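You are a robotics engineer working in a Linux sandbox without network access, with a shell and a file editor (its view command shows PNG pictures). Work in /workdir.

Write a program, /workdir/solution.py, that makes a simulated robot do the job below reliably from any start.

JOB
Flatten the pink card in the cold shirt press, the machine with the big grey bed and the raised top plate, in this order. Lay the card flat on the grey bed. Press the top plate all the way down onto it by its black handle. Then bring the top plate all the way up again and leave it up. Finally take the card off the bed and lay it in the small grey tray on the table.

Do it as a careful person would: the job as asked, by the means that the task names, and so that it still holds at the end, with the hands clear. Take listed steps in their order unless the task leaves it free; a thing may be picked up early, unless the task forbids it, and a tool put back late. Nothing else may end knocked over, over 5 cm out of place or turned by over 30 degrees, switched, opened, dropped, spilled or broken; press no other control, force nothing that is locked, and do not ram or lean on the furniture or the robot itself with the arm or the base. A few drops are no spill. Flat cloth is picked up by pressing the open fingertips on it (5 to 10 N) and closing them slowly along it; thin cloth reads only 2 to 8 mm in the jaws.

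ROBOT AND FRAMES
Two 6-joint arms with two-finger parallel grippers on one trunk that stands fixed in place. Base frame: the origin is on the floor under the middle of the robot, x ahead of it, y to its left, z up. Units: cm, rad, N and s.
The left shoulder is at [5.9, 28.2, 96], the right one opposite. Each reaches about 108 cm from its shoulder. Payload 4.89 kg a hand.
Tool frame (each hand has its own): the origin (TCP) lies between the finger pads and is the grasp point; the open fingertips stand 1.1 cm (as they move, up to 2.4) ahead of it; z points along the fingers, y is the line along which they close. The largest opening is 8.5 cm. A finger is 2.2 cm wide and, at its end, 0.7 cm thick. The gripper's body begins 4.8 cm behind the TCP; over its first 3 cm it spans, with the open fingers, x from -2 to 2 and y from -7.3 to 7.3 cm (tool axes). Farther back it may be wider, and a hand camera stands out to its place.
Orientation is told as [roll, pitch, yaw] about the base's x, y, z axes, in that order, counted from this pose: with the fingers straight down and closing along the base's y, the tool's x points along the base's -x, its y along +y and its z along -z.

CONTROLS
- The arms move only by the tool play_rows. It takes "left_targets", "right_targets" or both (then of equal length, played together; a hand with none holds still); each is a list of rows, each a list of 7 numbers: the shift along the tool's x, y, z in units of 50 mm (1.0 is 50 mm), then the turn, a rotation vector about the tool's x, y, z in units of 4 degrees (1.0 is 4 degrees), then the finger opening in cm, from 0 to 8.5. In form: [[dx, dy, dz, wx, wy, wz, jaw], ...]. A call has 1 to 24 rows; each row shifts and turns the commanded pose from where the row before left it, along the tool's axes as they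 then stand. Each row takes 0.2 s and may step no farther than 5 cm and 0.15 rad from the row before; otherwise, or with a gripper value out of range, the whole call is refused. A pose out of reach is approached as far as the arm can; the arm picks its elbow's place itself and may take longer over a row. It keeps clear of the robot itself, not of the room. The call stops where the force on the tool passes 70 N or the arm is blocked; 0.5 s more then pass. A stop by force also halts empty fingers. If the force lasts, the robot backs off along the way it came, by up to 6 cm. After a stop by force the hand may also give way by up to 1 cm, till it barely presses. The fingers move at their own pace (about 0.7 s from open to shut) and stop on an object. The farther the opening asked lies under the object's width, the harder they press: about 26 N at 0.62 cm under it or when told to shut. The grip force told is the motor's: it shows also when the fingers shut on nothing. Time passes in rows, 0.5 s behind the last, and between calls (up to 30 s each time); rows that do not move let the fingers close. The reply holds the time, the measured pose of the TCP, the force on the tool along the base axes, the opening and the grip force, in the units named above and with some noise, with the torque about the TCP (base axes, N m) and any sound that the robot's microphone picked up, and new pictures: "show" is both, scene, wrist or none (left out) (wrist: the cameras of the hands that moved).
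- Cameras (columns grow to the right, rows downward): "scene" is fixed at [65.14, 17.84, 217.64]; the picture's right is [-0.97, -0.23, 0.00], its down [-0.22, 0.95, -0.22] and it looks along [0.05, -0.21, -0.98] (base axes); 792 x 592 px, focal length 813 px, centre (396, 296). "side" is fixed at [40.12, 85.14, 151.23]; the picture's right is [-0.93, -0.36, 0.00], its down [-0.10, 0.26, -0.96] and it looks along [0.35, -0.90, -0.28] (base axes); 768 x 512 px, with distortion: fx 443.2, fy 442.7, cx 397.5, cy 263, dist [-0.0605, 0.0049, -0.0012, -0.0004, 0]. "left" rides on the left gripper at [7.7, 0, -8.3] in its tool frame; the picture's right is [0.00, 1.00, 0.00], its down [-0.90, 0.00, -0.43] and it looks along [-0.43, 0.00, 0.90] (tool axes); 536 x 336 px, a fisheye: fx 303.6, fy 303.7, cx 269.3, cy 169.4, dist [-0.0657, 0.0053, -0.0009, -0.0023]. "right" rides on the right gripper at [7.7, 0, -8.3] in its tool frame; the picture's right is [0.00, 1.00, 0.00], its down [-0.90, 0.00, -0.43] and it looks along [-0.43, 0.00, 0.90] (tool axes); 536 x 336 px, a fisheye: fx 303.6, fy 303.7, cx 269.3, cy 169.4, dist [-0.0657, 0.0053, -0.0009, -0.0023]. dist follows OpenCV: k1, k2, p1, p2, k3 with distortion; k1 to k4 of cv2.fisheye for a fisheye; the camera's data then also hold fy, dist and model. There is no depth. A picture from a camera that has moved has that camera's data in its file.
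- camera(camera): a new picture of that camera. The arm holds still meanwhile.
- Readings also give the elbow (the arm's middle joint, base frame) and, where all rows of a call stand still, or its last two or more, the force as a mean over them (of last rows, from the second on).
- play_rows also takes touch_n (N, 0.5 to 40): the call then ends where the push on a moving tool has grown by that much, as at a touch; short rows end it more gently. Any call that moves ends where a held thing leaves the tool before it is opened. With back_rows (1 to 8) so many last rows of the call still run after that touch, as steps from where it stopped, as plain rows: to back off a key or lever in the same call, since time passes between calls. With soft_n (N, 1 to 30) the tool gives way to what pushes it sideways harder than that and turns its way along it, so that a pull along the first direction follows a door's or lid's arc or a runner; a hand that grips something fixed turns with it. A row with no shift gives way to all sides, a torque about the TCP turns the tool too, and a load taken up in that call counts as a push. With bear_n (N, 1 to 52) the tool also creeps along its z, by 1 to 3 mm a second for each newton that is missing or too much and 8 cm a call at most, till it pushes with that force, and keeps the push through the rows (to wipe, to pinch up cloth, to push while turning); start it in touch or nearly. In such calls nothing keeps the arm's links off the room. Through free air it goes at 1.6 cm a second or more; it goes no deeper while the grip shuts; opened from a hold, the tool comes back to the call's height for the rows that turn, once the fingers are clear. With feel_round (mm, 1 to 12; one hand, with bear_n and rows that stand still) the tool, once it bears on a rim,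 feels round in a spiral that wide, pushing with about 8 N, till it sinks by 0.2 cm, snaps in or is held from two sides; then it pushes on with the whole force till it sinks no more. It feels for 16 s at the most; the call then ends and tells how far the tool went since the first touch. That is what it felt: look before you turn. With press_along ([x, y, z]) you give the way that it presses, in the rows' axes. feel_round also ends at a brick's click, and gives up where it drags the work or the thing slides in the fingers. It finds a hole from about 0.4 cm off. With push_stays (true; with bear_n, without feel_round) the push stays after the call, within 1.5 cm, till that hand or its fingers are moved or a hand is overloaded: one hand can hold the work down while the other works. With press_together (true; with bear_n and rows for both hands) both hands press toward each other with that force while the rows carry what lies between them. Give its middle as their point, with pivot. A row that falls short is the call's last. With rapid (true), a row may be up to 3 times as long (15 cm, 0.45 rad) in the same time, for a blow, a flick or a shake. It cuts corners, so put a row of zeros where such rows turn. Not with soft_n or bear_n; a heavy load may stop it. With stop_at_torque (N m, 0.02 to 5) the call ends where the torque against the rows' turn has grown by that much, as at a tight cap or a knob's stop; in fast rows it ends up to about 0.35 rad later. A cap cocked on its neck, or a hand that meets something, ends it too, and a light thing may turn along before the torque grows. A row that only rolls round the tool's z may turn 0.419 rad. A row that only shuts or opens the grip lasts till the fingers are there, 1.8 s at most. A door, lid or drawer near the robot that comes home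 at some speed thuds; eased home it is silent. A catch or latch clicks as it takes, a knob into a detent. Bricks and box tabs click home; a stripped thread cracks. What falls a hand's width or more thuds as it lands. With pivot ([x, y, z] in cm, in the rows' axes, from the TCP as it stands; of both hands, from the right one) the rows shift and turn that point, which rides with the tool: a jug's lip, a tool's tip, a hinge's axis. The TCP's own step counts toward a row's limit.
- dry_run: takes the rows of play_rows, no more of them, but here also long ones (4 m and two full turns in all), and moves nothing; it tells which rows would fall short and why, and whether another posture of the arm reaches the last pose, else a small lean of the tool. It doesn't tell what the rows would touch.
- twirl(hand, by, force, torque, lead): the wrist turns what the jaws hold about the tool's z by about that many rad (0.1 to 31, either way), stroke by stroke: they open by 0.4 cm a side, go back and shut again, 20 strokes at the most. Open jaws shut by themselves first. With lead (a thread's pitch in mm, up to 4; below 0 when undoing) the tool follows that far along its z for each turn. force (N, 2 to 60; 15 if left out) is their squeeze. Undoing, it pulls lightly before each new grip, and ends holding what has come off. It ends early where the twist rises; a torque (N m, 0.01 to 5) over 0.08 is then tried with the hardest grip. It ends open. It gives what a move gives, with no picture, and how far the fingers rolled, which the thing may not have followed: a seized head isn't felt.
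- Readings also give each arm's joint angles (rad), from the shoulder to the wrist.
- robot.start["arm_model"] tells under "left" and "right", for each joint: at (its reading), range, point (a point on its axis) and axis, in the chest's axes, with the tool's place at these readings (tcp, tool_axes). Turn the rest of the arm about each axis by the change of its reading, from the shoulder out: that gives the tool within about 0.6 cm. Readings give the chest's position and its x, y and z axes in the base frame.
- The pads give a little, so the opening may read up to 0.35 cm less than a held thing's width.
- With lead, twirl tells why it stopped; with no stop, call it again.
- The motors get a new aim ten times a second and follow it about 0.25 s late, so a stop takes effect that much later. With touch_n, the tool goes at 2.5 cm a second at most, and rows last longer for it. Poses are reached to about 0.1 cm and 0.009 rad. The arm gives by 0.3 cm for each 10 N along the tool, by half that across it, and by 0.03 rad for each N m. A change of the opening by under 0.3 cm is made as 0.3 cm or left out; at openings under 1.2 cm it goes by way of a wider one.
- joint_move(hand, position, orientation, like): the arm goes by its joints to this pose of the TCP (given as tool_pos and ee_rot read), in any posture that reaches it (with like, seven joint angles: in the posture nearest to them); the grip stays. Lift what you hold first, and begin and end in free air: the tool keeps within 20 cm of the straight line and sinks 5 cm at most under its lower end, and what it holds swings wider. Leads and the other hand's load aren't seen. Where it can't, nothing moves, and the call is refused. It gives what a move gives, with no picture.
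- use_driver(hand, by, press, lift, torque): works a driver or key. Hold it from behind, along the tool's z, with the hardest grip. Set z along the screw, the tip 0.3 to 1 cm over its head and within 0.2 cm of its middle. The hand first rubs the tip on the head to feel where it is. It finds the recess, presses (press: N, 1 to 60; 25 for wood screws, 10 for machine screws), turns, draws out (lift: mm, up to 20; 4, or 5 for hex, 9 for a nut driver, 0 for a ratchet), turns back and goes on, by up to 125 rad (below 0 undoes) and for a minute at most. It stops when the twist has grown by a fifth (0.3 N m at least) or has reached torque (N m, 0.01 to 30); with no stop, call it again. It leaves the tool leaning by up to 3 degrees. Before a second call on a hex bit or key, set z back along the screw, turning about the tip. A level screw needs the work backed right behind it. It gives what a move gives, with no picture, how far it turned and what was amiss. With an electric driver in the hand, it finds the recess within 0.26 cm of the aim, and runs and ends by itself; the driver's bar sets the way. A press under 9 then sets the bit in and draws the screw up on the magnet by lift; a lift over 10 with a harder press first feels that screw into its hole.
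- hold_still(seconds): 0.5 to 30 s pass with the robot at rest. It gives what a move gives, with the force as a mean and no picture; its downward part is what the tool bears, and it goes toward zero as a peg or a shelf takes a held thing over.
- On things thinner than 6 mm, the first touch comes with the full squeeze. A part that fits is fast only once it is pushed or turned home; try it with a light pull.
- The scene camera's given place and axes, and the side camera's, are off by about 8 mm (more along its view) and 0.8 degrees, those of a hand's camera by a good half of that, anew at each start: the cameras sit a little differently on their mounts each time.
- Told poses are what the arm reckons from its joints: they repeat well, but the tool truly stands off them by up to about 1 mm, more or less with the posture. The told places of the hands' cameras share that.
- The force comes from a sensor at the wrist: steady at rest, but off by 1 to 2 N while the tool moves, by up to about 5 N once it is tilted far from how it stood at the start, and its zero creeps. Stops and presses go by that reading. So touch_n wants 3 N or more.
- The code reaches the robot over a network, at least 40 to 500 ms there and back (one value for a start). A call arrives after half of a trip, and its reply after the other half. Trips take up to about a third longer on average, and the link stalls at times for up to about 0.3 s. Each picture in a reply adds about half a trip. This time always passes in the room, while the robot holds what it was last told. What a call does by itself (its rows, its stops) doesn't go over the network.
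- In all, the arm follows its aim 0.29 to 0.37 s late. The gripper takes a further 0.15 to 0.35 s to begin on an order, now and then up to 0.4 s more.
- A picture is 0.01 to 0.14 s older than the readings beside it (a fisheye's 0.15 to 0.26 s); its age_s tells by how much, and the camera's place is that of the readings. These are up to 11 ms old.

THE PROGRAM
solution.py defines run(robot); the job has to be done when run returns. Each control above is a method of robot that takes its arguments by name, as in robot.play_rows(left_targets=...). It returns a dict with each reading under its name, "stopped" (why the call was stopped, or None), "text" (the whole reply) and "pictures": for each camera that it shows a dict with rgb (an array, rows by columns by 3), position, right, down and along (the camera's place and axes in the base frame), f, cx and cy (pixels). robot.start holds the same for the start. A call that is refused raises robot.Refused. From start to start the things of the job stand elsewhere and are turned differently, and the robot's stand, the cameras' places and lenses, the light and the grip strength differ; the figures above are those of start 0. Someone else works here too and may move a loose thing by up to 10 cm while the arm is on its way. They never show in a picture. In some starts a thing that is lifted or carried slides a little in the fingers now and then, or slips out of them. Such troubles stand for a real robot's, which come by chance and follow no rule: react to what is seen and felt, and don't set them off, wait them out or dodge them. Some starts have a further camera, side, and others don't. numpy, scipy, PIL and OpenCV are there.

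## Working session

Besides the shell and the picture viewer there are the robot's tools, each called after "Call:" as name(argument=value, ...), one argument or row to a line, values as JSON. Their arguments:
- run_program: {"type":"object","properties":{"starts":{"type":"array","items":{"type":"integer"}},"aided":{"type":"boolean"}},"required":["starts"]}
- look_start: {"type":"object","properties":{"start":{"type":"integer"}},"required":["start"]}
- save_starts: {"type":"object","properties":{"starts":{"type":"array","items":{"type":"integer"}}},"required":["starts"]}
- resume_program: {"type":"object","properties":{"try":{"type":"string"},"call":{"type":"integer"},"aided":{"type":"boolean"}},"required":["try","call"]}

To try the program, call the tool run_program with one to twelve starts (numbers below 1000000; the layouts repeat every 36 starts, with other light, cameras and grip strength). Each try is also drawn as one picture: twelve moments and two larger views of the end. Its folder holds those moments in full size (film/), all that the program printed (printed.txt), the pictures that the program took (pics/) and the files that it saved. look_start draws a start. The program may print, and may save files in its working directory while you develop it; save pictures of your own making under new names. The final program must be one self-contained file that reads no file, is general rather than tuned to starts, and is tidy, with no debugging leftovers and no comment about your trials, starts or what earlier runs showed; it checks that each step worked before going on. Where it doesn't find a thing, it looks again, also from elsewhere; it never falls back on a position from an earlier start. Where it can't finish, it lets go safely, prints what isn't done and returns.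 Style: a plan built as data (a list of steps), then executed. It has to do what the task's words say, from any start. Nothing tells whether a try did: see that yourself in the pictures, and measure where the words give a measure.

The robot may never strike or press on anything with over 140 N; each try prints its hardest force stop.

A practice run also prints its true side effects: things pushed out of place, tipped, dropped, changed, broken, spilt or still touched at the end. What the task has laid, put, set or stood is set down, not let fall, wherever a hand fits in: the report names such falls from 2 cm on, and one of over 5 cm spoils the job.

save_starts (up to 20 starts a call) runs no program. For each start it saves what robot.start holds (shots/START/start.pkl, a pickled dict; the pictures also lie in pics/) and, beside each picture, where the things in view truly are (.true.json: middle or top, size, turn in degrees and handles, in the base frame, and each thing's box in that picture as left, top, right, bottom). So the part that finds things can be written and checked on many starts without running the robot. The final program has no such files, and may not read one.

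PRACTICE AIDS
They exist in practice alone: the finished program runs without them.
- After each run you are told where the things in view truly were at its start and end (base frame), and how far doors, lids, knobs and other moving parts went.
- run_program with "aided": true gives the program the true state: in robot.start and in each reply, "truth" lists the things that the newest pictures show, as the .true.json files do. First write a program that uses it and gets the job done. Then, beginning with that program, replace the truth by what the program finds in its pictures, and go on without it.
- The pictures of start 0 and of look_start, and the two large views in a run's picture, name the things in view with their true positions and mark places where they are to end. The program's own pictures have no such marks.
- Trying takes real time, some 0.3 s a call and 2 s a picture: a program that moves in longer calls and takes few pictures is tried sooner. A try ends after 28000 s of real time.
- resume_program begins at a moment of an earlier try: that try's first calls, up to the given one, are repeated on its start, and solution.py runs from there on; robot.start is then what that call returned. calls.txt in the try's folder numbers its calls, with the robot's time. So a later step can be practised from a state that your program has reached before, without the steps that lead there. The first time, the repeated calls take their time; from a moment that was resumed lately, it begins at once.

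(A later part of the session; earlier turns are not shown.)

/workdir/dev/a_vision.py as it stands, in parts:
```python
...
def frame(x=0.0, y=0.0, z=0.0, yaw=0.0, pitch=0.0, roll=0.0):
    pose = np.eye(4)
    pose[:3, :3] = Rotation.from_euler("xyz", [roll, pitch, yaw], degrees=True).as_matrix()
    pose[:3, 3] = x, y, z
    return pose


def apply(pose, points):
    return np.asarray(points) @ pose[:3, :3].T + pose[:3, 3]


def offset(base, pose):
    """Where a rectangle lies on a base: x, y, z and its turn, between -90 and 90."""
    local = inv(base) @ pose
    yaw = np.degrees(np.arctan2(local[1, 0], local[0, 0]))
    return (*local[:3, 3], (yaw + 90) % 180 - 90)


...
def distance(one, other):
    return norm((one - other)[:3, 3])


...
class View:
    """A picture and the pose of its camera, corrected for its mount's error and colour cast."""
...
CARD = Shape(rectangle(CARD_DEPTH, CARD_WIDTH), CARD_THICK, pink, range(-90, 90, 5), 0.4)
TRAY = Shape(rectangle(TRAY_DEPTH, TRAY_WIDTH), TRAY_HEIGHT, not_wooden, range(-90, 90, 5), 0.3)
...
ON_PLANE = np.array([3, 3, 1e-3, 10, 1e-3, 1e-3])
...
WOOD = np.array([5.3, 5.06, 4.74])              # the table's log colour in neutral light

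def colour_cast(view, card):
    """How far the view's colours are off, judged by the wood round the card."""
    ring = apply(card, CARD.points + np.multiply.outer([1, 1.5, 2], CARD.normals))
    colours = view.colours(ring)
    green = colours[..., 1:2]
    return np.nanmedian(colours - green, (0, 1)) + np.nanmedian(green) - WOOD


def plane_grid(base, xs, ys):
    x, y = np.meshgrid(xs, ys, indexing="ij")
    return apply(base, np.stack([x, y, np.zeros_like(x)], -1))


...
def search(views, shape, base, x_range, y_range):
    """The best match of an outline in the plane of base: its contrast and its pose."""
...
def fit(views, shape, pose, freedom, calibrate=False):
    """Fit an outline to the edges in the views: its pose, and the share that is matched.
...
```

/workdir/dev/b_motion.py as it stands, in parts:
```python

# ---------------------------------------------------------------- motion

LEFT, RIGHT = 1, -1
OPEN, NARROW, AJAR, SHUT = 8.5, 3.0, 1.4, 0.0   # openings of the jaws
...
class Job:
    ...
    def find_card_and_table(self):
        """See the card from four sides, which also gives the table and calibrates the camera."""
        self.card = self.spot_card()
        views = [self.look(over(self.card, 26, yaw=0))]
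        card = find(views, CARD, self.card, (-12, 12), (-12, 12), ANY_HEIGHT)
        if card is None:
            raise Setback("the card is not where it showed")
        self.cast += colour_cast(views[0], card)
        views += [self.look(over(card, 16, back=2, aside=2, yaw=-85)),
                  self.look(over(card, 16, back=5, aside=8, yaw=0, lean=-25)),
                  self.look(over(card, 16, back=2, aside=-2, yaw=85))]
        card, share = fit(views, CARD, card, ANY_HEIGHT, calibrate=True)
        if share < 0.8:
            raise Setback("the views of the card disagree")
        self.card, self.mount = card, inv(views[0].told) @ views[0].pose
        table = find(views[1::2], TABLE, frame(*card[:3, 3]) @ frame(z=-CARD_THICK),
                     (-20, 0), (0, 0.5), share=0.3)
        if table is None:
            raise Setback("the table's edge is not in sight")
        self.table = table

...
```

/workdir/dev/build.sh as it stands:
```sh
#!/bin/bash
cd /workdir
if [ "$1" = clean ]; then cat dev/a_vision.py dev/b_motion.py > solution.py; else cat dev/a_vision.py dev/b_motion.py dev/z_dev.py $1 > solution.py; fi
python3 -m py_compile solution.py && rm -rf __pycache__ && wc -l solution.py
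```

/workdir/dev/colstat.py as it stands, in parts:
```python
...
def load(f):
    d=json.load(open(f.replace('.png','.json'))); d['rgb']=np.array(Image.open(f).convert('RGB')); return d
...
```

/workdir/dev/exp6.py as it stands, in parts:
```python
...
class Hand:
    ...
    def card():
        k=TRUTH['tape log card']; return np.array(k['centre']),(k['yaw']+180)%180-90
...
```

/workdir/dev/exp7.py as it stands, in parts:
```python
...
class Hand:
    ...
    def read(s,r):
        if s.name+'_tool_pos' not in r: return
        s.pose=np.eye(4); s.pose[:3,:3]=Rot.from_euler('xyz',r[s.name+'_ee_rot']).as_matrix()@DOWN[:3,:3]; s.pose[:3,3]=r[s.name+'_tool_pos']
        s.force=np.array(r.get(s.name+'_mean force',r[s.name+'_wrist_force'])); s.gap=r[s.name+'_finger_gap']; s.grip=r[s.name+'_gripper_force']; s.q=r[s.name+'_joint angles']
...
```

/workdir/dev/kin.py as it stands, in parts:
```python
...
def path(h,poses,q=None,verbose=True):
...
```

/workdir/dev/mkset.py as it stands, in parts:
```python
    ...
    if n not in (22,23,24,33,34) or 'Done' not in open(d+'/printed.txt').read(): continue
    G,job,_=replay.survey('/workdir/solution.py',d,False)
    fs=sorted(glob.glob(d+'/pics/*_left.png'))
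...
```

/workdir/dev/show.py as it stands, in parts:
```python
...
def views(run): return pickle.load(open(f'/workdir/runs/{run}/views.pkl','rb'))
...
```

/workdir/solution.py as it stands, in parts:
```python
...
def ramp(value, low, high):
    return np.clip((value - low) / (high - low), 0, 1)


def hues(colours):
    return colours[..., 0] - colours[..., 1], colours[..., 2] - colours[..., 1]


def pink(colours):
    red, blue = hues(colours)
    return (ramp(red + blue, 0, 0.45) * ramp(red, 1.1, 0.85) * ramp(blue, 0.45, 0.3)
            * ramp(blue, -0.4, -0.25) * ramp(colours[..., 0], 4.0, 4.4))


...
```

```bash
cd /workdir && cat > dev/t12.py <<'EOF'
import pickle,numpy as np,cv2,glob
np.set_printoptions(precision=2,suppress=True,linewidth=200)
aided,tray=pickle.load(open('/workdir/dev/set.pkl','rb'))
d={o['run']:o['cast'] for o in tray}
W=np.array([5.3,5.06,4.74])
L=sorted(d.items(),key=lambda kv:-kv[1][1])
for k,c in L[:8]+L[-3:]: print(k,c,np.exp(W+c)-4)
print(np.percentile([c[1] for c in d.values()],[0,10,25,50,75,90,100]))
fs=[f for f in sorted(glob.glob('/workdir/runs/034_start503266/pics/*_left.png')) if '/000' not in f][:12]
ims=[cv2.imread(f) for f in fs]
cv2.imwrite('/workdir/dev/m1.png',np.vstack([np.hstack(ims[i:i+3]) for i in range(0,12,3)]))
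EOF
python3 dev/t12.py
```

```text
034_start503266 [0.25 0.28 0.23] [254.52 203.85 139.82]
024_start90004 [0.17 0.2  0.19] [233.07 188.01 134.59]
023_start36021 [0.15 0.19 0.16] [228.24 185.94 130.13]
022_start7233 [0.11 0.1  0.07] [218.9  170.91 118.18]
024_start90006 [0.07 0.1  0.04] [210.89 170.12 115.32]
023_start36023 [0.06 0.09 0.03] [208.   167.93 113.83]
033_start144001 [0.05 0.08 0.04] [206.57 166.03 115.46]
034_start955604 [ 0.06  0.07 -0.  ] [209.17 165.5  110.04]
034_start845512 [-0.17 -0.15 -0.22] [165.6  131.17  87.91]
022_start7232 [-0.14 -0.16 -0.26] [169.79 129.76  83.94]
022_start7227 [-0.24 -0.22 -0.32] [154.01 122.1   79.49]
[-0.22 -0.13 -0.08 -0.02  0.04  0.08  0.28]
```

View /workdir/dev/m1.png

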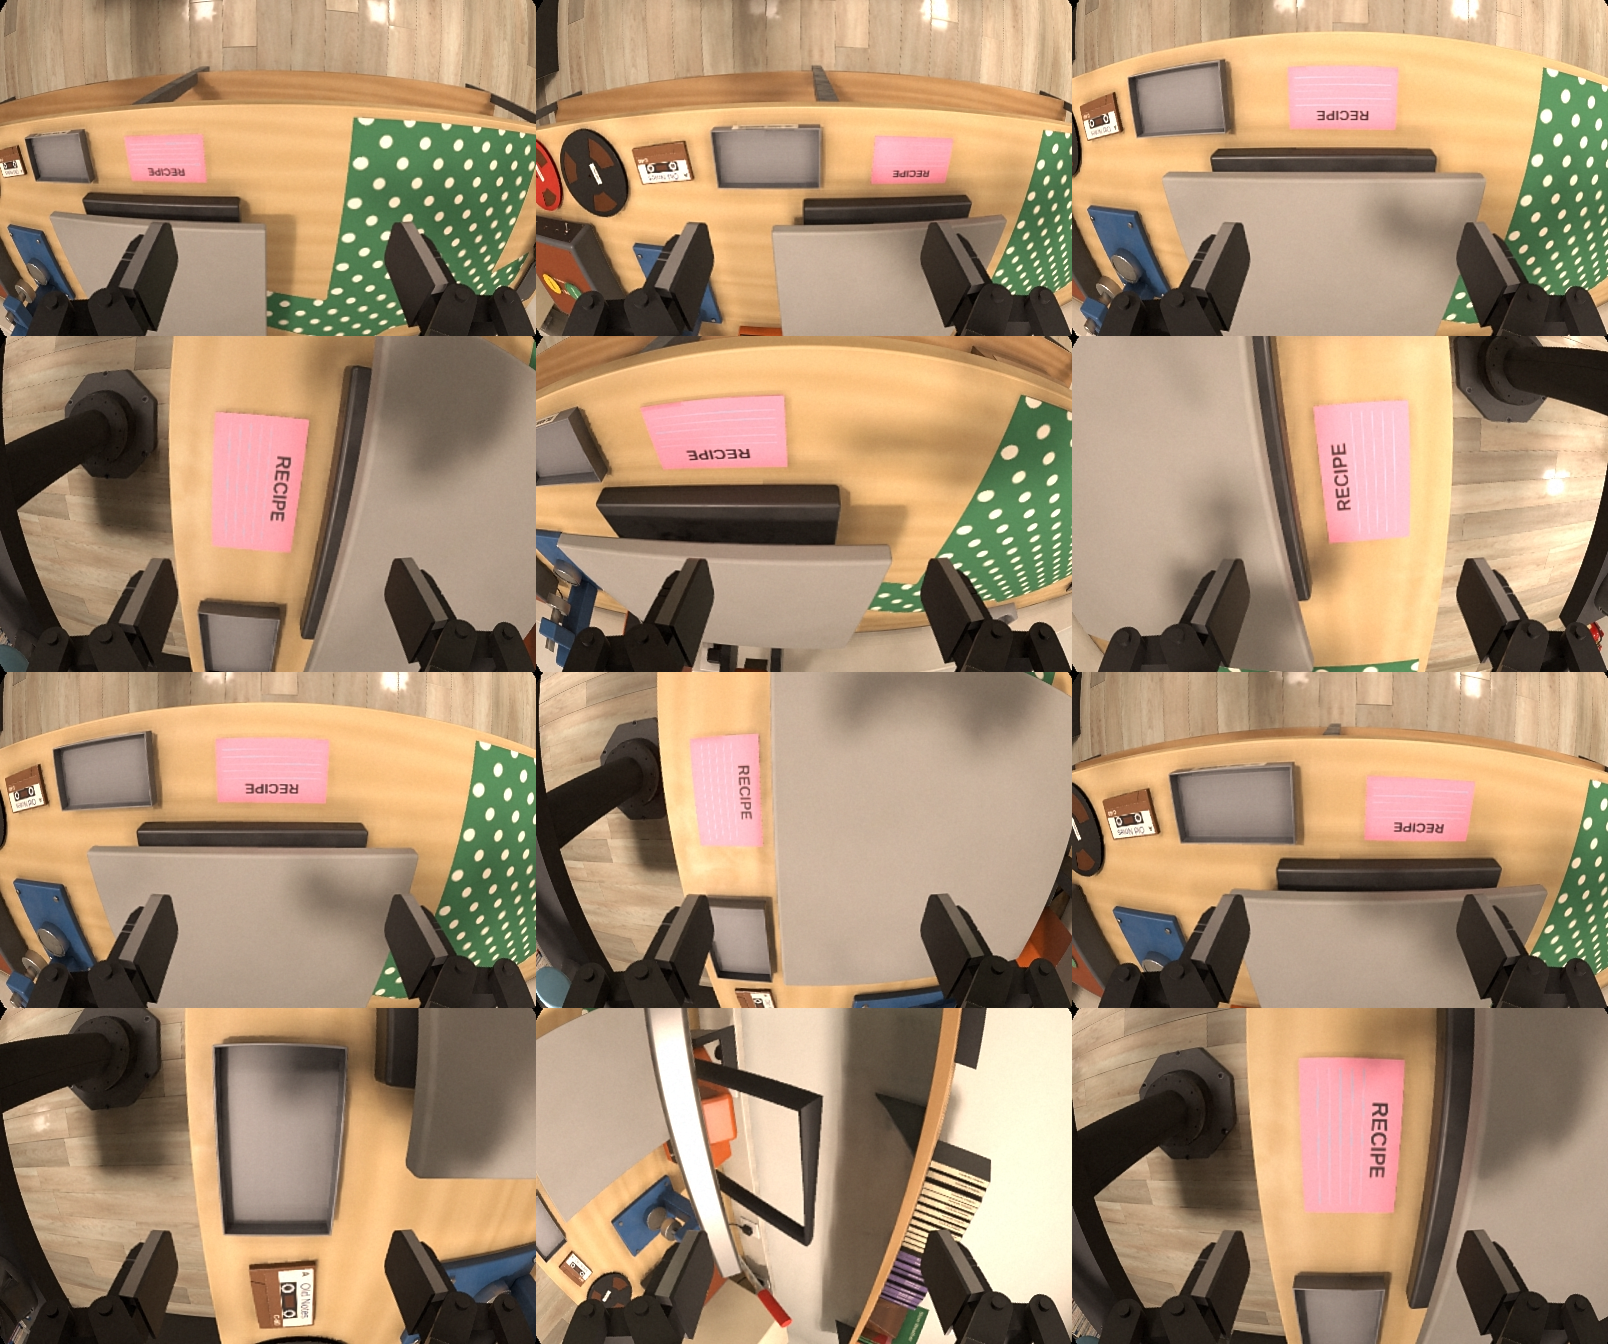

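```bash
cd /workdir && python3 - <<'EOF'
s=open('solution.py').read()
old='''    red, blue = hues(colours)
    return ramp(red - 2 * blue, 0.25, 1.1)
'''
new='''    _, blue = hues(colours)
    return ramp(-blue, 0.09, 0.4)
'''
assert s.count(old)==1; open('/tmp/vD.py','w').write(s.replace(old,new))
EOF
time python3 dev/stress.py /tmp/vD.py "(22,23,24,33,34)" plain,warm,bright,lighter,dark,noise,pale,blur,green
```

```text
plain    58 fails [] 0
         bed_con 0.52 bed_err 0.38 bed_share 0.54 card_con 0.76 card_err 0.36 card_share 0.96 plate 0.30 table_con 0.26 table_err 0.41 table_share 0.53 tray_con 0.65 tray_err 0.40 tray_share 0.50
warm     58 fails [(503266, "Setback('the bed is not in sight')")] 1
         bed_con 0.11 bed_err 0.51 bed_share 0.30 card_con 0.50 card_err 0.46 card_share 0.81 plate 0.50 table_con 0.26 table_err 0.48 table_share 0.53 tray_con 0.65 tray_err 0.47 tray_share 0.50
bright   58 fails [(7233, "Setback('the bed is not in sight')"), (36021, "Setback('the card is not where it showed"), (36031, 'Setback("the table\'s edge is not in sigh'), (90004, "Setback('the card is not where it showed")] 5
         bed_con 0.28 bed_err 0.45 bed_share 0.20 card_con 0.12 card_err 0.39 card_share 0.57 plate 0.40 table_con 0.20 table_err 0.43 table_share 0.04 tray_con 0.64 tray_err 0.43 tray_share 0.50
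lighter  58 fails [(503266, "Setback('the bed is not in sight')")] 1
         bed_con 0.22 bed_err 0.49 bed_share 0.23 card_con 0.47 card_err 0.44 card_share 0.72 plate 0.40 table_con 0.26 table_err 0.48 table_share 0.53 tray_con 0.65 tray_err 0.46 tray_share 0.50
dark     58 fails [] 0
         bed_con 0.52 bed_err 0.38 bed_share 0.50 card_con 0.75 card_err 0.37 card_share 0.98 plate 0.40 table_con 0.25 table_err 0.41 table_share 0.47 tray_con 0.64 tray_err 0.41 tray_share 0.49
noise    58 fails [] 0
         bed_con 0.52 bed_err 0.40 bed_share 0.49 card_con 0.73 card_err 0.39 card_share 0.97 plate 0.40 table_con 0.25 table_err 0.44 table_share 0.40 tray_con 0.63 tray_err 0.43 tray_share 0.43
pale     58 fails [(7212, 'Setback("the table\'s edge is not in sigh'), (7230, 'Setback("the table\'s edge is not in sigh'), (144012, 'Setback("the table\'s edge is not in sigh')] 3
         bed_con 0.49 bed_err 0.35 bed_share 0.49 card_con 0.53 card_err 0.30 card_share 0.92 plate 0.30 table_con 0.12 table_err 0.37 table_share 0.03 tray_con 0.55 tray_err 0.38 tray_share 0.49
blur     58 fails [] 0
         bed_con 0.51 bed_err 0.38 bed_share 0.49 card_con 0.75 card_err 0.34 card_share 0.99 plate 0.30 table_con 0.26 table_err 0.39 table_share 0.52 tray_con 0.65 tray_err 0.40 tray_share 0.49
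green    58 fails [(503266, "Setback('the card is not where it showed")] 1
         bed_con 0.52 bed_err 0.35 bed_share 0.47 card_con 0.38 card_err 0.33 card_share 0.97 plate 0.30 table_con 0.26 table_err 0.38 table_share 0.53 tray_con 0.65 tray_err 0.38 tray_share 0.50
real	3m8.374s
user	6m5.090s
sys	0m5.820s
```

```bash
cd /workdir && python3 - <<'EOF'
s=open('/tmp/vD.py').read()
s=s.replace("ramp(-blue, 0.09, 0.4)","ramp(-blue, 0.1, 0.34)")
old=s[s.index("def colour_cast"):s.index("def plane_grid")]
new='''def colour_cast(picture, card):
    """How far the picture's colours are off, judged by the wood round the card."""
    ring = apply(card, CARD.points + np.multiply.outer([1, 1.5, 2], CARD.normals))
    colours = View(picture).colours(ring)
    green = colours[..., 1:2]
    red, green, blue = np.nanmedian(colours - green, (0, 1)) + np.nanmedian(green) - WOOD
    overexposed = WOOD[0] + red > np.log(250)
    return np.array([max(red, green) if overexposed else red, green, blue])


'''
s=s.replace(old,new).replace("self.cast += colour_cast(views[0], card)","self.cast = colour_cast(views[0].lens, card)")
open('/tmp/vE.py','w').write(s)
EOF
time python3 dev/stress.py /tmp/vE.py "(22,23,24,33,34)"
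```

```text
plain    58 fails [] 0
         bed_con 0.52 bed_err 0.38 bed_share 0.54 card_con 0.76 card_err 0.36 card_share 0.96 plate 0.30 table_con 0.34 table_err 0.41 table_share 0.53 tray_con 0.79 tray_err 0.40 tray_share 0.50
cool     58 fails [] 0
         bed_con 0.53 bed_err 0.38 bed_share 0.54 card_con 0.75 card_err 0.36 card_share 0.96 plate 0.30 table_con 0.31 table_err 0.41 table_share 0.53 tray_con 0.79 tray_err 0.40 tray_share 0.50
warm     58 fails [] 0
         bed_con 0.41 bed_err 0.51 bed_share 0.49 card_con 0.50 card_err 0.46 card_share 0.81 plate 0.50 table_con 0.34 table_err 0.48 table_share 0.53 tray_con 0.79 tray_err 0.47 tray_share 0.50
green    58 fails [(503266, "Setback('the card is not where it showed")] 1
         bed_con 0.52 bed_err 0.35 bed_share 0.47 card_con 0.38 card_err 0.33 card_share 0.97 plate 0.30 table_con 0.33 table_err 0.38 table_share 0.53 tray_con 0.79 tray_err 0.38 tray_share 0.52
magenta  58 fails [] 0
         bed_con 0.52 bed_err 0.51 bed_share 0.53 card_con 0.71 card_err 0.46 card_share 0.95 plate 0.50 table_con 0.32 table_err 0.46 table_share 0.53 tray_con 0.79 tray_err 0.47 tray_share 0.50
dark     58 fails [] 0
         bed_con 0.52 bed_err 0.38 bed_share 0.50 card_con 0.75 card_err 0.37 card_share 0.98 plate 0.40 table_con 0.33 table_err 0.41 table_share 0.47 tray_con 0.78 tray_err 0.41 tray_share 0.52
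bright   58 fails [(36021, "Setback('the card is not where it showed"), (36031, 'Setback("the table\'s edge is not in sigh'), (90004, "Setback('the card is not where it showed"), (90006, "Setback('the views of the card disagree'")] 6
         bed_con 0.36 bed_err 0.45 bed_share 0.38 card_con 0.12 card_err 0.38 card_share 0.57 plate 0.40 table_con 0.25 table_err 0.43 table_share 0.07 tray_con 0.79 tray_err 0.42 tray_share 0.50
lighter  58 fails [] 0
         bed_con 0.52 bed_err 0.49 bed_share 0.49 card_con 0.47 card_err 0.44 card_share 0.72 plate 0.40 table_con 0.34 table_err 0.48 table_share 0.53 tray_con 0.79 tray_err 0.46 tray_share 0.50
blur     58 fails [] 0
         bed_con 0.51 bed_err 0.38 bed_share 0.49 card_con 0.75 card_err 0.34 card_share 0.99 plate 0.30 table_con 0.33 table_err 0.39 table_share 0.52 tray_con 0.79 tray_err 0.39 tray_share 0.50
noise    58 fails [] 0
         bed_con 0.52 bed_err 0.40 bed_share 0.49 card_con 0.73 card_err 0.39 card_share 0.97 plate 0.40 table_con 0.32 table_err 0.44 table_share 0.41 tray_con 0.75 tray_err 0.43 tray_share 0.43
pale     58 fails [(144012, 'Setback("the table\'s edge is not in sigh')] 1
         bed_con 0.49 bed_err 0.35 bed_share 0.49 card_con 0.53 card_err 0.30 card_share 0.92 plate 0.30 table_con 0.16 table_err 0.37 table_share 0.04 tray_con 0.71 tray_err 0.38 tray_share 0.48
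vivid    58 fails [] 0
         bed_con 0.39 bed_err 0.52 bed_share 0.55 card_con 0.80 card_err 0.49 card_share 0.99 plate 0.50 table_con 0.48 table_err 0.50 table_share 0.51 tray_con 0.75 tray_err 0.49 tray_share 0.62
real	4m26.364s
user	8m35.724s
sys	0m10.023s
```

```bash
cd /workdir && python3 - <<'EOF'
s=open('/tmp/vE.py').read()
old=s[s.index("def colour_cast"):s.index("def plane_grid")]
new='''def colour_cast(picture, card):
    """How far the picture's colours are off, judged by the wood round the card."""
    ring = apply(card, CARD.points + np.multiply.outer([1, 1.5, 2], CARD.normals))
    colours = View(picture).colours(ring)
    light = colours[..., 1:2]
    red, green, blue = np.nanmedian(colours - light, (0, 1)) + np.nanmedian(light) - WOOD
    red_clipped = WOOD[0] + red > np.log(250)
    return np.array([max(red, green) if red_clipped else red, green, blue])


'''
s=s.replace(old,new)
i=s.index("\n\n# ---------------------------------------------------------------- motion")
open('dev/a_vision.py','w').write(s[:i]); open('dev/b_motion.py','w').write(s[i:])
EOF
dev/build.sh clean; diff dev/final_v3.py solution.py; awk 'length>100' solution.py
cat > dev/t13.py <<'EOF'
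import pickle,sys,os
os.environ['OMP_NUM_THREADS']='1'; os.environ['OPENBLAS_NUM_THREADS']='1'
import numpy as np, cv2
np.set_printoptions(precision=2,suppress=True,linewidth=200)
exec(open(sys.argv[1]).read())
aided,tray=pickle.load(open('/workdir/dev/set.pkl','rb'))
R=[]
for o in tray:
    v=View(o['pic'],o['mount'],o['cast']); c,g=search([v],TRAY,o['tray'],(-11,11),(-11,11)); p,s=fit([v],TRAY,g,ON_PLANE)
    R.append((c,s,distance(p,o['tray'])))
R=np.array(R); print('check_in_tray',len(R),'contrast',np.percentile(R[:,0],[0,5,50]),'share',np.percentile(R[:,1],[0,5,50]),'dist',np.percentile(R[:,2],[50,90,100]))
R=[]
for o in aided:
    if o['where']!='hover_over_tray' or not o['tray']: continue
    k=o['tray']; true=frame(k['centre'][0],k['centre'][1],o['T']['tray'][2,3],yaw=offset(np.eye(4),o['T']['tray'])[3])
    v=View(o['pic'],o['mount'],o['cast']); c,g=search([v],TRAY,true,(-10,10),(-10,10)); p,s=fit([v],TRAY,g,ON_PLANE)
    R.append((c,s,distance(p,true)))
R=np.array(R); print('hover',len(R),'contrast',np.percentile(R[:,0],[0,5,50]),'share',np.percentile(R[:,1],[0,5,50]),'dist',np.percentile(R[:,2],[50,90,100]))
EOF
python3 dev/t13.py dev/final_v3.py; python3 dev/t13.py solution.py
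```

```text
917 solution.py
119,120c119,120
<     red, blue = hues(colours)
<     return ramp(red - 2 * blue, 0.25, 1.1)
---
>     _, blue = hues(colours)
>     return ramp(-blue, 0.1, 0.34)
163,164c163,164
< def colour_cast(view, card):
<     """How far the view's colours are off, judged by the wood round the card."""
---
> def colour_cast(picture, card):
>     """How far the picture's colours are off, judged by the wood round the card."""
166,168c166,170
<     colours = view.colours(ring)
<     green = colours[..., 1:2]
<     return np.nanmedian(colours - green, (0, 1)) + np.nanmedian(green) - WOOD
---
>     colours = View(picture).colours(ring)
>     light = colours[..., 1:2]
>     red, green, blue = np.nanmedian(colours - light, (0, 1)) + np.nanmedian(light) - WOOD
>     red_clipped = WOOD[0] + red > np.log(250)
>     return np.array([max(red, green) if red_clipped else red, green, blue])
226a229,231
>     if shape is CARD:                           # a wall beside it mirrors its colour, more dimly
>         brightest = np.where(profile > 0.5, colours[..., 0], 0).max(1, keepdims=True)
>         profile *= np.exp(2 * np.minimum(colours[..., 0] - brightest, 0))
472c477
<         self.cast += colour_cast(views[0], card)
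---
>         self.cast = colour_cast(views[0].lens, card)
543c548,549
<         return abs(corners(self.top, self.card)[:, 2]).max() < 1.5
---
>         """Whether no corner of the card stands up as far as the tray's rim would lift it."""
>         return corners(self.top, self.card)[:, 2].max() < TRAY_HEIGHT - 0.2
check_in_tray 61 contrast [0.6  0.62 0.65] share [0.75 0.88 0.95] dist [0.05 0.11 0.67]
hover 30 contrast [0.45 0.46 0.47] share [0.43 0.44 0.59] dist [0.14 0.62 0.72]
check_in_tray 61 contrast [0.77 0.8  0.83] share [0.86 0.96 0.99] dist [0.05 0.1  0.69]
hover 30 contrast [0.54 0.54 0.56] share [0.46 0.52 0.61] dist [0.12 0.23 0.58]
```

```bash
cd /workdir && cp solution.py dev/final_v4.py && python3 -c "print([n%36 for n in [503266,111111,222229,314159,271828,161803,577215,662607,693147,782134,898755,602214]])"
```

```text
[22, 15, 1, 23, 28, 19, 27, 27, 3, 34, 15, 6]
```

Call:
run_program(
  starts=[503266,111111,222229,314159,271828,161803,577215,662607,693147,782134,898755,602214],
)

```text
start 503266: the program ran to its end; ended at 343 s after 156 calls; force stops 0; side effects: none; picture: runs/035_start503266/film.png
truly, at the start (base frame, cm): tape log card middle [63.9, 11.6, 86.1], turned -90.0 degrees; shirt press bed top [87.0, 9.0, 95.0], turned -90.0 degrees; shirt press platen middle [95.1, 9.0, 117.4], turned to 55.0 degrees (shut 0.0, open 55.0); blank badge tray top [63.0, -10.0, 86.3], turned -90.0 degrees; old notes cassette middle [64.0, -27.0, 86.4], turned -85.0 degrees; badge press lever middle [92.5, -31.0, 126.8], turned to -0.0 degrees (shut 0.0, open 60.0); scrap tape reel middle [66.0, -44.0, 86.5], turned 15.0 degrees; blank badge tray middle [63.0, -10.0, 87.0], turned -90.0 degrees
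truly, at the end (base frame, cm): tape log card middle [63.3, -9.8, 86.4], turned -90.0 degrees; shirt press bed top [87.0, 9.0, 95.0], turned -90.0 degrees; shirt press platen middle [95.1, 9.0, 117.4], turned to 55.0 degrees (shut 0.0, open 55.0); blank badge tray top [63.0, -10.0, 86.3], turned -90.0 degrees; old notes cassette middle [64.0, -27.0, 86.4], turned -85.0 degrees; scrap tape reel middle [66.0, -44.0, 86.5], turned 15.0 degrees; blank badge tray middle [63.0, -10.0, 87.0], turned -90.0 degrees; bulk eraser switch middle [76.0, -54.0, 90.3], turned to -0.0 degrees (shut 0.0, open 50.0); sticky tape reel middle [66.2, -64.0, 86.5], turned 25.0 degrees
truly, parts that move: shirt press platen turns from 0 (shut) to 55 (open) degrees: 55 at the start, 0.2 to 55 on the way, 55 at the end; badge press lever turns from 0 (shut) to 60 (open) degrees: -0 at the start, -0 to -0 on the way, -0 at the end; bulk eraser switch turns from 0 (shut) to 50 (open) degrees: -0 at the start, -0 to -0 on the way, -0 at the end; shirt press switch turns from 0 (shut) to 50 (open) degrees: -0 at the start, -0 to -0 on the way, -0 at the end; badge press ram slides from 0 (shut) to 52 (open) mm: 0 at the start, 0 to 0 on the way, 0 at the end
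Done: the card was pressed and lies in the tray.

start 111111: the program ran to its end; ended at 376 s after 158 calls; force stops 0; side effects: none; picture: runs/035_start111111/film.png
truly, at the start (base frame, cm): tape log card middle [62.4, -3.6, 86.1], turned -141.0 degrees; shirt press bed top [87.0, -1.0, 95.0], turned -90.0 degrees; shirt press platen middle [95.1, -1.0, 117.4], turned to 55.0 degrees (shut 0.0, open 55.0); blank badge tray top [63.0, -20.0, 86.3], turned -90.0 degrees; blank badge tray middle [63.0, -20.0, 87.0], turned -90.0 degrees; old notes cassette middle [64.0, -37.0, 86.4], turned -85.0 degrees; badge press lever middle [92.5, -41.0, 126.8], turned to -0.0 degrees (shut 0.0, open 60.0)
truly, at the end (base frame, cm): tape log card middle [63.3, -20.1, 86.4], turned -90.0 degrees; shirt press bed top [87.0, -1.0, 95.0], turned -90.0 degrees; shirt press platen middle [95.1, -1.0, 117.4], turned to 55.0 degrees (shut 0.0, open 55.0); blank badge tray top [63.1, -20.0, 86.3], turned -90.0 degrees; old notes cassette middle [64.0, -37.0, 86.4], turned -85.0 degrees; blank badge tray middle [63.1, -20.0, 87.0], turned -90.0 degrees; scrap tape reel middle [66.0, -54.0, 86.5], turned 15.0 degrees
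truly, parts that move: shirt press platen turns from 0 (shut) to 55 (open) degrees: 55 at the start, 0.2 to 55 on the way, 55 at the end; badge press lever turns from 0 (shut) to 60 (open) degrees: -0 at the start, -0 to -0 on the way, -0 at the end; shirt press switch turns from 0 (shut) to 50 (open) degrees: -0 at the start, -0 to -0 on the way, -0 at the end; badge press ram slides from 0 (shut) to 52 (open) mm: 0 at the start, 0 to 0 on the way, 0 at the end
Done: the card was pressed and lies in the tray.

start 222229: the program ran to its end; ended at 351 s after 155 calls; force stops 0; side effects: none; picture: runs/035_start222229/film.png
truly, at the start (base frame, cm): tape log card middle [64.0, 4.7, 86.1], turned 108.0 degrees; shirt press bed top [87.0, 4.0, 95.0], turned -90.0 degrees; shirt press platen middle [95.1, 4.0, 117.4], turned to 55.0 degrees (shut 0.0, open 55.0); blank badge tray top [63.0, -15.0, 86.3], turned -90.0 degrees; old notes cassette middle [64.0, -32.0, 86.4], turned -85.0 degrees; blank badge tray middle [63.0, -15.0, 87.0], turned -90.0 degrees; badge press lever middle [92.5, -36.0, 126.8], turned to -0.0 degrees (shut 0.0, open 60.0); scrap tape reel middle [66.0, -49.0, 86.5], turned 15.0 degrees
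truly, at the end (base frame, cm): tape log card middle [63.3, -15.0, 86.4], turned 90.0 degrees; shirt press bed top [87.0, 4.0, 95.0], turned -90.0 degrees; shirt press platen middle [95.1, 4.0, 117.4], turned to 55.0 degrees (shut 0.0, open 55.0); blank badge tray top [63.1, -15.0, 86.3], turned -90.0 degrees; old notes cassette middle [64.0, -32.0, 86.4], turned -85.0 degrees; scrap tape reel middle [66.0, -49.0, 86.5], turned 15.0 degrees; blank badge tray middle [63.1, -15.0, 87.0], turned -90.0 degrees; bulk eraser switch middle [76.0, -59.0, 90.3], turned to -0.0 degrees (shut 0.0, open 50.0)
truly, parts that move: shirt press platen turns from 0 (shut) to 55 (open) degrees: 55 at the start, 0.2 to 55 on the way, 55 at the end; badge press lever turns from 0 (shut) to 60 (open) degrees: -0 at the start, -0 to -0 on the way, -0 at the end; bulk eraser switch turns from 0 (shut) to 50 (open) degrees: -0 at the start, -0 to -0 on the way, -0 at the end; shirt press switch turns from 0 (shut) to 50 (open) degrees: -0 at the start, -0 to -0 on the way, -0 at the end; badge press ram slides from 0 (shut) to 52 (open) mm: 0 at the start, 0 to 0 on the way, 0 at the end
Done: the card was pressed and lies in the tray.

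start 314159: the program ran to its end; ended at 339 s after 157 calls; force stops 0; side effects: none; picture: runs/035_start314159/film.png
truly, at the start (base frame, cm): tape log card middle [62.4, 12.9, 86.1], turned 152.0 degrees; shirt press bed top [87.0, 9.0, 95.0], turned -90.0 degrees; shirt press platen middle [95.1, 9.0, 117.4], turned to 55.0 degrees (shut 0.0, open 55.0); blank badge tray top [63.0, -10.0, 86.3], turned -90.0 degrees; old notes cassette middle [64.0, -27.0, 86.4], turned -85.0 degrees; badge press lever middle [92.5, -31.0, 126.8], turned to -0.0 degrees (shut 0.0, open 60.0); scrap tape reel middle [66.0, -44.0, 86.5], turned 15.0 degrees; blank badge tray middle [63.0, -10.0, 87.0], turned -90.0 degrees
truly, at the end (base frame, cm): tape log card middle [63.1, -9.7, 86.4], turned 91.0 degrees; shirt press bed top [87.0, 9.0, 95.0], turned -90.0 degrees; shirt press platen middle [95.1, 9.0, 117.4], turned to 55.0 degrees (shut 0.0, open 55.0); blank badge tray top [63.0, -10.0, 86.3], turned -90.0 degrees; old notes cassette middle [64.0, -27.0, 86.4], turned -85.0 degrees; scrap tape reel middle [66.0, -44.0, 86.5], turned 15.0 degrees; blank badge tray middle [63.0, -10.0, 87.0], turned -90.0 degrees; bulk eraser switch middle [76.0, -54.0, 90.3], turned to -0.0 degrees (shut 0.0, open 50.0); sticky tape reel middle [66.2, -64.0, 86.5], turned 25.0 degrees
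truly, parts that move: shirt press platen turns from 0 (shut) to 55 (open) degrees: 55 at the start, 0.2 to 55 on the way, 55 at the end; badge press lever turns from 0 (shut) to 60 (open) degrees: -0 at the start, -0 to -0 on the way, -0 at the end; bulk eraser switch turns from 0 (shut) to 50 (open) degrees: -0 at the start, -0 to -0 on the way, -0 at the end; shirt press switch turns from 0 (shut) to 50 (open) degrees: -0 at the start, -0 to -0 on the way, -0 at the end; badge press ram slides from 0 (shut) to 52 (open) mm: 0 at the start, 0 to 0 on the way, 0 at the end
Done: the card was pressed and lies in the tray.

start 271828: the program ran to its end; ended at 396 s after 178 calls; force stops 0; side effects: none; picture: runs/035_start271828/film.png
truly, at the start (base frame, cm): tape log card middle [63.6, 10.4, 86.1], turned -111.0 degrees; shirt press bed top [87.0, 4.0, 95.0], turned -90.0 degrees; shirt press platen middle [95.1, 4.0, 117.4], turned to 55.0 degrees (shut 0.0, open 55.0); blank badge tray top [63.0, -15.0, 86.3], turned -90.0 degrees; old notes cassette middle [64.0, -32.0, 86.4], turned -85.0 degrees; blank badge tray middle [63.0, -15.0, 87.0], turned -90.0 degrees; badge press lever middle [92.5, -36.0, 126.8], turned to -0.0 degrees (shut 0.0, open 60.0); scrap tape reel middle [66.0, -49.0, 86.5], turned 15.0 degrees
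truly, at the end (base frame, cm): tape log card middle [63.0, -14.8, 86.4], turned -89.0 degrees; shirt press bed top [87.0, 4.0, 95.0], turned -90.0 degrees; shirt press platen middle [95.1, 4.0, 117.4], turned to 55.0 degrees (shut 0.0, open 55.0); blank badge tray top [63.0, -15.0, 86.3], turned -90.0 degrees; old notes cassette middle [64.0, -32.0, 86.4], turned -85.0 degrees; scrap tape reel middle [66.0, -49.0, 86.5], turned 15.0 degrees; blank badge tray middle [63.0, -15.0, 87.0], turned -90.0 degrees
truly, parts that move: shirt press platen turns from 0 (shut) to 55 (open) degrees: 55 at the start, 0.2 to 55 on the way, 55 at the end; badge press lever turns from 0 (shut) to 60 (open) degrees: -0 at the start, -0 to -0 on the way, -0 at the end; bulk eraser switch turns from 0 (shut) to 50 (open) degrees: -0 at the start, -0 to -0 on the way, -0 at the end; shirt press switch turns from 0 (shut) to 50 (open) degrees: -0 at the start, -0 to -0 on the way, -0 at the end; badge press ram slides from 0 (shut) to 52 (open) mm: 0 at the start, 0 to 0 on the way, 0 at the end
Done: the card was pressed and lies in the tray.

start 161803: the program ran to its end; ended at 336 s after 160 calls; force stops 0; side effects: none; picture: runs/035_start161803/film.png
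truly, at the start (base frame, cm): tape log card middle [68.3, 11.8, 86.1], turned 57.0 degrees; shirt press bed top [92.0, 9.0, 95.0], turned -90.0 degrees; shirt press platen middle [100.1, 9.0, 117.4], turned to 55.0 degrees (shut 0.0, open 55.0); blank badge tray top [68.0, -10.0, 86.3], turned -90.0 degrees; old notes cassette middle [69.0, -27.0, 86.4], turned -85.0 degrees; blank badge tray middle [68.0, -10.0, 87.0], turned -90.0 degrees; scrap tape reel middle [71.0, -44.0, 86.5], turned 15.0 degrees
truly, at the end (base frame, cm): tape log card middle [68.0, -9.9, 86.4], turned 90.0 degrees; shirt press bed top [92.0, 9.0, 95.0], turned -90.0 degrees; shirt press platen middle [100.1, 9.0, 117.4], turned to 55.0 degrees (shut 0.0, open 55.0); blank badge tray top [68.0, -10.0, 86.3], turned -90.0 degrees; old notes cassette middle [69.0, -27.0, 86.4], turned -85.0 degrees; scrap tape reel middle [71.0, -44.0, 86.5], turned 15.0 degrees; blank badge tray middle [68.0, -10.0, 87.0], turned -90.0 degrees
truly, parts that move: shirt press platen turns from 0 (shut) to 55 (open) degrees: 55 at the start, 0.2 to 55 on the way, 55 at the end; badge press ram slides from 0 (shut) to 52 (open) mm: 0 at the start, 0 to 0 on the way, 0 at the end; shirt press switch turns from 0 (shut) to 50 (open) degrees: -0 at the start, -0 to -0 on the way, -0 at the end; badge press lever turns from 0 (shut) to 60 (open) degrees: -0 at the start, -0 to -0 on the way, -0 at the end
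Done: the card was pressed and lies in the tray.

start 577215: the program ran to its end; ended at 376 s after 158 calls; force stops 0; side effects: none; picture: runs/035_start577215/film.png
truly, at the start (base frame, cm): tape log card middle [61.7, -5.7, 86.1], turned 179.0 degrees; shirt press bed top [87.0, -1.0, 95.0], turned -90.0 degrees; shirt press platen middle [95.1, -1.0, 117.4], turned to 55.0 degrees (shut 0.0, open 55.0); blank badge tray top [63.0, -20.0, 86.3], turned -90.0 degrees; blank badge tray middle [63.0, -20.0, 87.0], turned -90.0 degrees; old notes cassette middle [64.0, -37.0, 86.4], turned -85.0 degrees; badge press lever middle [92.5, -41.0, 126.8], turned to -0.0 degrees (shut 0.0, open 60.0)
truly, at the end (base frame, cm): tape log card middle [63.0, -20.0, 86.4], turned 91.0 degrees; shirt press bed top [87.0, -1.0, 95.0], turned -90.0 degrees; shirt press platen middle [95.1, -1.0, 117.4], turned to 55.0 degrees (shut 0.0, open 55.0); blank badge tray top [63.0, -20.0, 86.3], turned -90.0 degrees; old notes cassette middle [64.0, -37.0, 86.4], turned -85.0 degrees; blank badge tray middle [63.0, -20.0, 87.0], turned -90.0 degrees; scrap tape reel middle [66.0, -54.0, 86.5], turned 15.0 degrees
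truly, parts that move: shirt press platen turns from 0 (shut) to 55 (open) degrees: 55 at the start, 0.2 to 55 on the way, 55 at the end; badge press lever turns from 0 (shut) to 60 (open) degrees: -0 at the start, -0 to -0 on the way, -0 at the end; badge press ram slides from 0 (shut) to 52 (open) mm: 0 at the start, 0 to 0 on the way, 0 at the end; shirt press switch turns from 0 (shut) to 50 (open) degrees: -0 at the start, -0 to -0 on the way, -0 at the end
Done: the card was pressed and lies in the tray.

start 662607: the program ran to its end; ended at 446 s after 197 calls; force stops 0; side effects: none; picture: runs/035_start662607/film.png
truly, at the start (base frame, cm): tape log card middle [61.7, -5.7, 86.1], turned 179.0 degrees; shirt press bed top [87.0, -1.0, 95.0], turned -90.0 degrees; shirt press platen middle [95.1, -1.0, 117.4], turned to 55.0 degrees (shut 0.0, open 55.0); blank badge tray top [63.0, -20.0, 86.3], turned -90.0 degrees; blank badge tray middle [63.0, -20.0, 87.0], turned -90.0 degrees; old notes cassette middle [64.0, -37.0, 86.4], turned -85.0 degrees; badge press lever middle [92.5, -41.0, 126.8], turned to -0.0 degrees (shut 0.0, open 60.0)
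truly, at the end (base frame, cm): tape log card middle [63.0, -20.0, 86.4], turned 89.0 degrees; shirt press bed top [87.0, -1.0, 95.0], turned -90.0 degrees; shirt press platen middle [95.1, -1.0, 117.4], turned to 55.0 degrees (shut 0.0, open 55.0); blank badge tray top [63.0, -20.0, 86.3], turned -90.0 degrees; old notes cassette middle [64.0, -37.0, 86.4], turned -85.0 degrees; blank badge tray middle [63.0, -20.0, 87.0], turned -90.0 degrees; scrap tape reel middle [66.0, -54.0, 86.5], turned 15.0 degrees
truly, parts that move: shirt press platen turns from 0 (shut) to 55 (open) degrees: 55 at the start, 0.2 to 55 on the way, 55 at the end; badge press lever turns from 0 (shut) to 60 (open) degrees: -0 at the start, -0 to -0 on the way, -0 at the end; badge press ram slides from 0 (shut) to 52 (open) mm: 0 at the start, 0 to 0 on the way, 0 at the end; shirt press switch turns from 0 (shut) to 50 (open) degrees: -0 at the start, -0 to -0 on the way, -0 at the end
Setback in grip_card: the card was moved
Setback in check_on_bed: the card does not lie flat on the bed
Done: the card was pressed and lies in the tray.

start 693147: the program ran to its end; ended at 335 s after 157 calls; force stops 0; side effects: none; picture: runs/035_start693147/film.png
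truly, at the start (base frame, cm): tape log card middle [61.2, 15.2, 86.1], turned -59.0 degrees; shirt press bed top [87.0, 9.0, 95.0], turned -90.0 degrees; shirt press platen middle [95.1, 9.0, 117.4], turned to 55.0 degrees (shut 0.0, open 55.0); blank badge tray top [63.0, -10.0, 86.3], turned -90.0 degrees; old notes cassette middle [64.0, -27.0, 86.4], turned -85.0 degrees; badge press lever middle [92.5, -31.0, 126.8], turned to -0.0 degrees (shut 0.0, open 60.0); scrap tape reel middle [66.0, -44.0, 86.5], turned 15.0 degrees; blank badge tray middle [63.0, -10.0, 87.0], turned -90.0 degrees
truly, at the end (base frame, cm): tape log card middle [62.9, -9.8, 86.4], turned -89.0 degrees; shirt press bed top [87.0, 9.0, 95.0], turned -90.0 degrees; shirt press platen middle [95.1, 9.0, 117.4], turned to 55.0 degrees (shut 0.0, open 55.0); blank badge tray top [63.1, -10.0, 86.3], turned -90.0 degrees; old notes cassette middle [64.0, -27.0, 86.4], turned -85.0 degrees; scrap tape reel middle [66.0, -44.0, 86.5], turned 15.0 degrees; blank badge tray middle [63.1, -10.0, 87.0], turned -90.0 degrees; bulk eraser switch middle [76.0, -54.0, 90.3], turned to -0.0 degrees (shut 0.0, open 50.0); sticky tape reel middle [66.2, -64.0, 86.5], turned 25.0 degrees
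truly, parts that move: shirt press platen turns from 0 (shut) to 55 (open) degrees: 55 at the start, 0.2 to 55 on the way, 55 at the end; badge press lever turns from 0 (shut) to 60 (open) degrees: -0 at the start, -0 to -0 on the way, -0 at the end; bulk eraser switch turns from 0 (shut) to 50 (open) degrees: -0 at the start, -0 to -0 on the way, -0 at the end; badge press ram slides from 0 (shut) to 52 (open) mm: 0 at the start, 0 to 0 on the way, 0 at the end; shirt press switch turns from 0 (shut) to 50 (open) degrees: -0 at the start, -0 to -0 on the way, -0 at the end
Done: the card was pressed and lies in the tray.

start 782134: the program ran to its end; ended at 326 s after 147 calls; force stops 0; side effects: none; picture: runs/035_start782134/film.png
truly, at the start (base frame, cm): tape log card middle [62.2, -2.7, 86.1], turned 83.0 degrees; shirt press bed top [87.0, -1.0, 95.0], turned -90.0 degrees; shirt press platen middle [95.1, -1.0, 117.4], turned to 55.0 degrees (shut 0.0, open 55.0); blank badge tray top [63.0, -20.0, 86.3], turned -90.0 degrees; blank badge tray middle [63.0, -20.0, 87.0], turned -90.0 degrees; old notes cassette middle [64.0, -37.0, 86.4], turned -85.0 degrees; badge press lever middle [92.5, -41.0, 126.8], turned to -0.0 degrees (shut 0.0, open 60.0)
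truly, at the end (base frame, cm): tape log card middle [62.8, -19.8, 86.4], turned 89.0 degrees; shirt press bed top [87.0, -1.0, 95.0], turned -90.0 degrees; shirt press platen middle [95.1, -1.0, 117.4], turned to 55.0 degrees (shut 0.0, open 55.0); blank badge tray top [63.1, -20.0, 86.3], turned -90.0 degrees; old notes cassette middle [64.0, -37.0, 86.4], turned -85.0 degrees; blank badge tray middle [63.1, -20.0, 87.0], turned -90.0 degrees; scrap tape reel middle [66.0, -54.0, 86.5], turned 15.0 degrees
truly, parts that move: shirt press platen turns from 0 (shut) to 55 (open) degrees: 55 at the start, 0.2 to 55 on the way, 55 at the end; badge press lever turns from 0 (shut) to 60 (open) degrees: -0 at the start, -0 to -0 on the way, -0 at the end; badge press ram slides from 0 (shut) to 52 (open) mm: 0 at the start, 0 to 0 on the way, 0 at the end; shirt press switch turns from 0 (shut) to 50 (open) degrees: -0 at the start, -0 to -0 on the way, -0 at the end
Done: the card was pressed and lies in the tray.

start 898755: the program ran to its end; ended at 371 s after 158 calls; force stops 0; side effects: none; picture: runs/035_start898755/film.png
truly, at the start (base frame, cm): tape log card middle [62.4, -3.6, 86.1], turned -141.0 degrees; shirt press bed top [87.0, -1.0, 95.0], turned -90.0 degrees; shirt press platen middle [95.1, -1.0, 117.4], turned to 55.0 degrees (shut 0.0, open 55.0); blank badge tray top [63.0, -20.0, 86.3], turned -90.0 degrees; blank badge tray middle [63.0, -20.0, 87.0], turned -90.0 degrees; old notes cassette middle [64.0, -37.0, 86.4], turned -85.0 degrees; badge press lever middle [92.5, -41.0, 126.8], turned to -0.0 degrees (shut 0.0, open 60.0)
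truly, at the end (base frame, cm): tape log card middle [63.2, -19.8, 86.4], turned -89.0 degrees; shirt press bed top [87.0, -1.0, 95.0], turned -90.0 degrees; shirt press platen middle [95.1, -1.0, 117.4], turned to 55.0 degrees (shut 0.0, open 55.0); blank badge tray top [63.1, -20.0, 86.3], turned -90.0 degrees; old notes cassette middle [64.0, -37.0, 86.4], turned -85.0 degrees; blank badge tray middle [63.1, -20.0, 87.0], turned -90.0 degrees; scrap tape reel middle [66.0, -54.0, 86.5], turned 15.0 degrees
truly, parts that move: shirt press platen turns from 0 (shut) to 55 (open) degrees: 55 at the start, 0.2 to 55 on the way, 55 at the end; badge press lever turns from 0 (shut) to 60 (open) degrees: -0 at the start, -0 to -0 on the way, -0 at the end; shirt press switch turns from 0 (shut) to 50 (open) degrees: -0 at the start, -0 to -0 on the way, -0 at the end; badge press ram slides from 0 (shut) to 52 (open) mm: 0 at the start, 0 to 0 on the way, 0 at the end
Done: the card was pressed and lies in the tray.

start 602214: the program ran to its end; ended at 401 s after 197 calls; force stops 0; side effects: none; picture: runs/035_start602214/film.png
truly, at the start (base frame, cm): tape log card middle [61.2, 10.7, 86.1], turned 172.0 degrees; shirt press bed top [87.0, 4.0, 95.0], turned -90.0 degrees; shirt press platen middle [95.1, 4.0, 117.4], turned to 55.0 degrees (shut 0.0, open 55.0); blank badge tray top [63.0, -15.0, 86.3], turned -90.0 degrees; old notes cassette middle [64.0, -32.0, 86.4], turned -85.0 degrees; blank badge tray middle [63.0, -15.0, 87.0], turned -90.0 degrees; badge press lever middle [92.5, -36.0, 126.8], turned to -0.0 degrees (shut 0.0, open 60.0); scrap tape reel middle [66.0, -49.0, 86.5], turned 15.0 degrees
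truly, at the end (base frame, cm): tape log card middle [62.9, -14.9, 86.4], turned 89.0 degrees; shirt press bed top [87.0, 4.0, 95.0], turned -90.0 degrees; shirt press platen middle [95.1, 4.0, 117.4], turned to 55.0 degrees (shut 0.0, open 55.0); blank badge tray top [63.1, -15.0, 86.3], turned -90.0 degrees; old notes cassette middle [64.0, -32.0, 86.4], turned -85.0 degrees; scrap tape reel middle [66.0, -49.0, 86.5], turned 15.0 degrees; blank badge tray middle [63.1, -15.0, 87.0], turned -90.0 degrees
truly, parts that move: shirt press platen turns from 0 (shut) to 55 (open) degrees: 55 at the start, 0.2 to 55 on the way, 55 at the end; badge press lever turns from 0 (shut) to 60 (open) degrees: -0 at the start, -0 to -0 on the way, -0 at the end; bulk eraser switch turns from 0 (shut) to 50 (open) degrees: -0 at the start, -0 to -0 on the way, -0 at the end; shirt press switch turns from 0 (shut) to 50 (open) degrees: -0 at the start, -0 to -0 on the way, -0 at the end; badge press ram slides from 0 (shut) to 52 (open) mm: 0 at the start, 0 to 0 on the way, 0 at the end
Setback in grip_card: the card was moved
Setback in check_on_bed: the card does not lie flat on the bed
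Done: the card was pressed and lies in the tray.
```

```bash
cd /workdir && for s in 662607 602214; do ls runs/035_start$s/pics | grep png | tr '\n' ' '; echo; done; cat > dev/t14.py <<'EOF'
import glob,cv2,numpy as np,os
rows=[]
for s in (662607,602214):
    fs=[f for f in sorted(glob.glob(f'/workdir/runs/035_start{s}/pics/*_left.png')) if '/000' not in f][11:19]
    ims=[]
    for f in fs:
        im=cv2.resize(cv2.imread(f),None,fx=.75,fy=.75); cv2.putText(im,f'{s} '+os.path.basename(f)[:3],(5,18),0,.6,(0,255,0),2); ims.append(im)
    rows+=[np.hstack(ims[:4]),np.hstack(ims[4:8])]
cv2.imwrite('/workdir/dev/m1.png',np.vstack(rows))
EOF
python3 dev/t14.py
```

```text
000_left.png 000_right.png 000_scene.png 000_side.png 006_scene.png 009_left.png 013_left.png 016_left.png 020_left.png 024_left.png 028_left.png 032_left.png 036_left.png 040_left.png 044_left.png 051_left.png 057_left.png 062_left.png 071_left.png 076_left.png 086_left.png 091_left.png 099_left.png 102_left.png 108_left.png 113_left.png 121_left.png 126_left.png 134_left.png 139_left.png 154_left.png 186_left.png 190_left.png 193_left.png 197_left.png 201_left.png 209_left.png 213_left.png 224_left.png 233_left.png 
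000_left.png 000_right.png 000_scene.png 000_side.png 006_scene.png 009_left.png 013_left.png 016_left.png 020_left.png 024_left.png 027_left.png 031_left.png 035_left.png 038_left.png 042_left.png 048_left.png 053_left.png 058_left.png 067_left.png 072_left.png 082_left.png 087_left.png 095_left.png 099_left.png 105_left.png 110_left.png 118_left.png 122_left.png 132_left.png 136_left.png 152_left.png 183_left.png 188_left.png 191_left.png 194_left.png 198_left.png 206_left.png 210_left.png 221_left.png 230_left.png 
```

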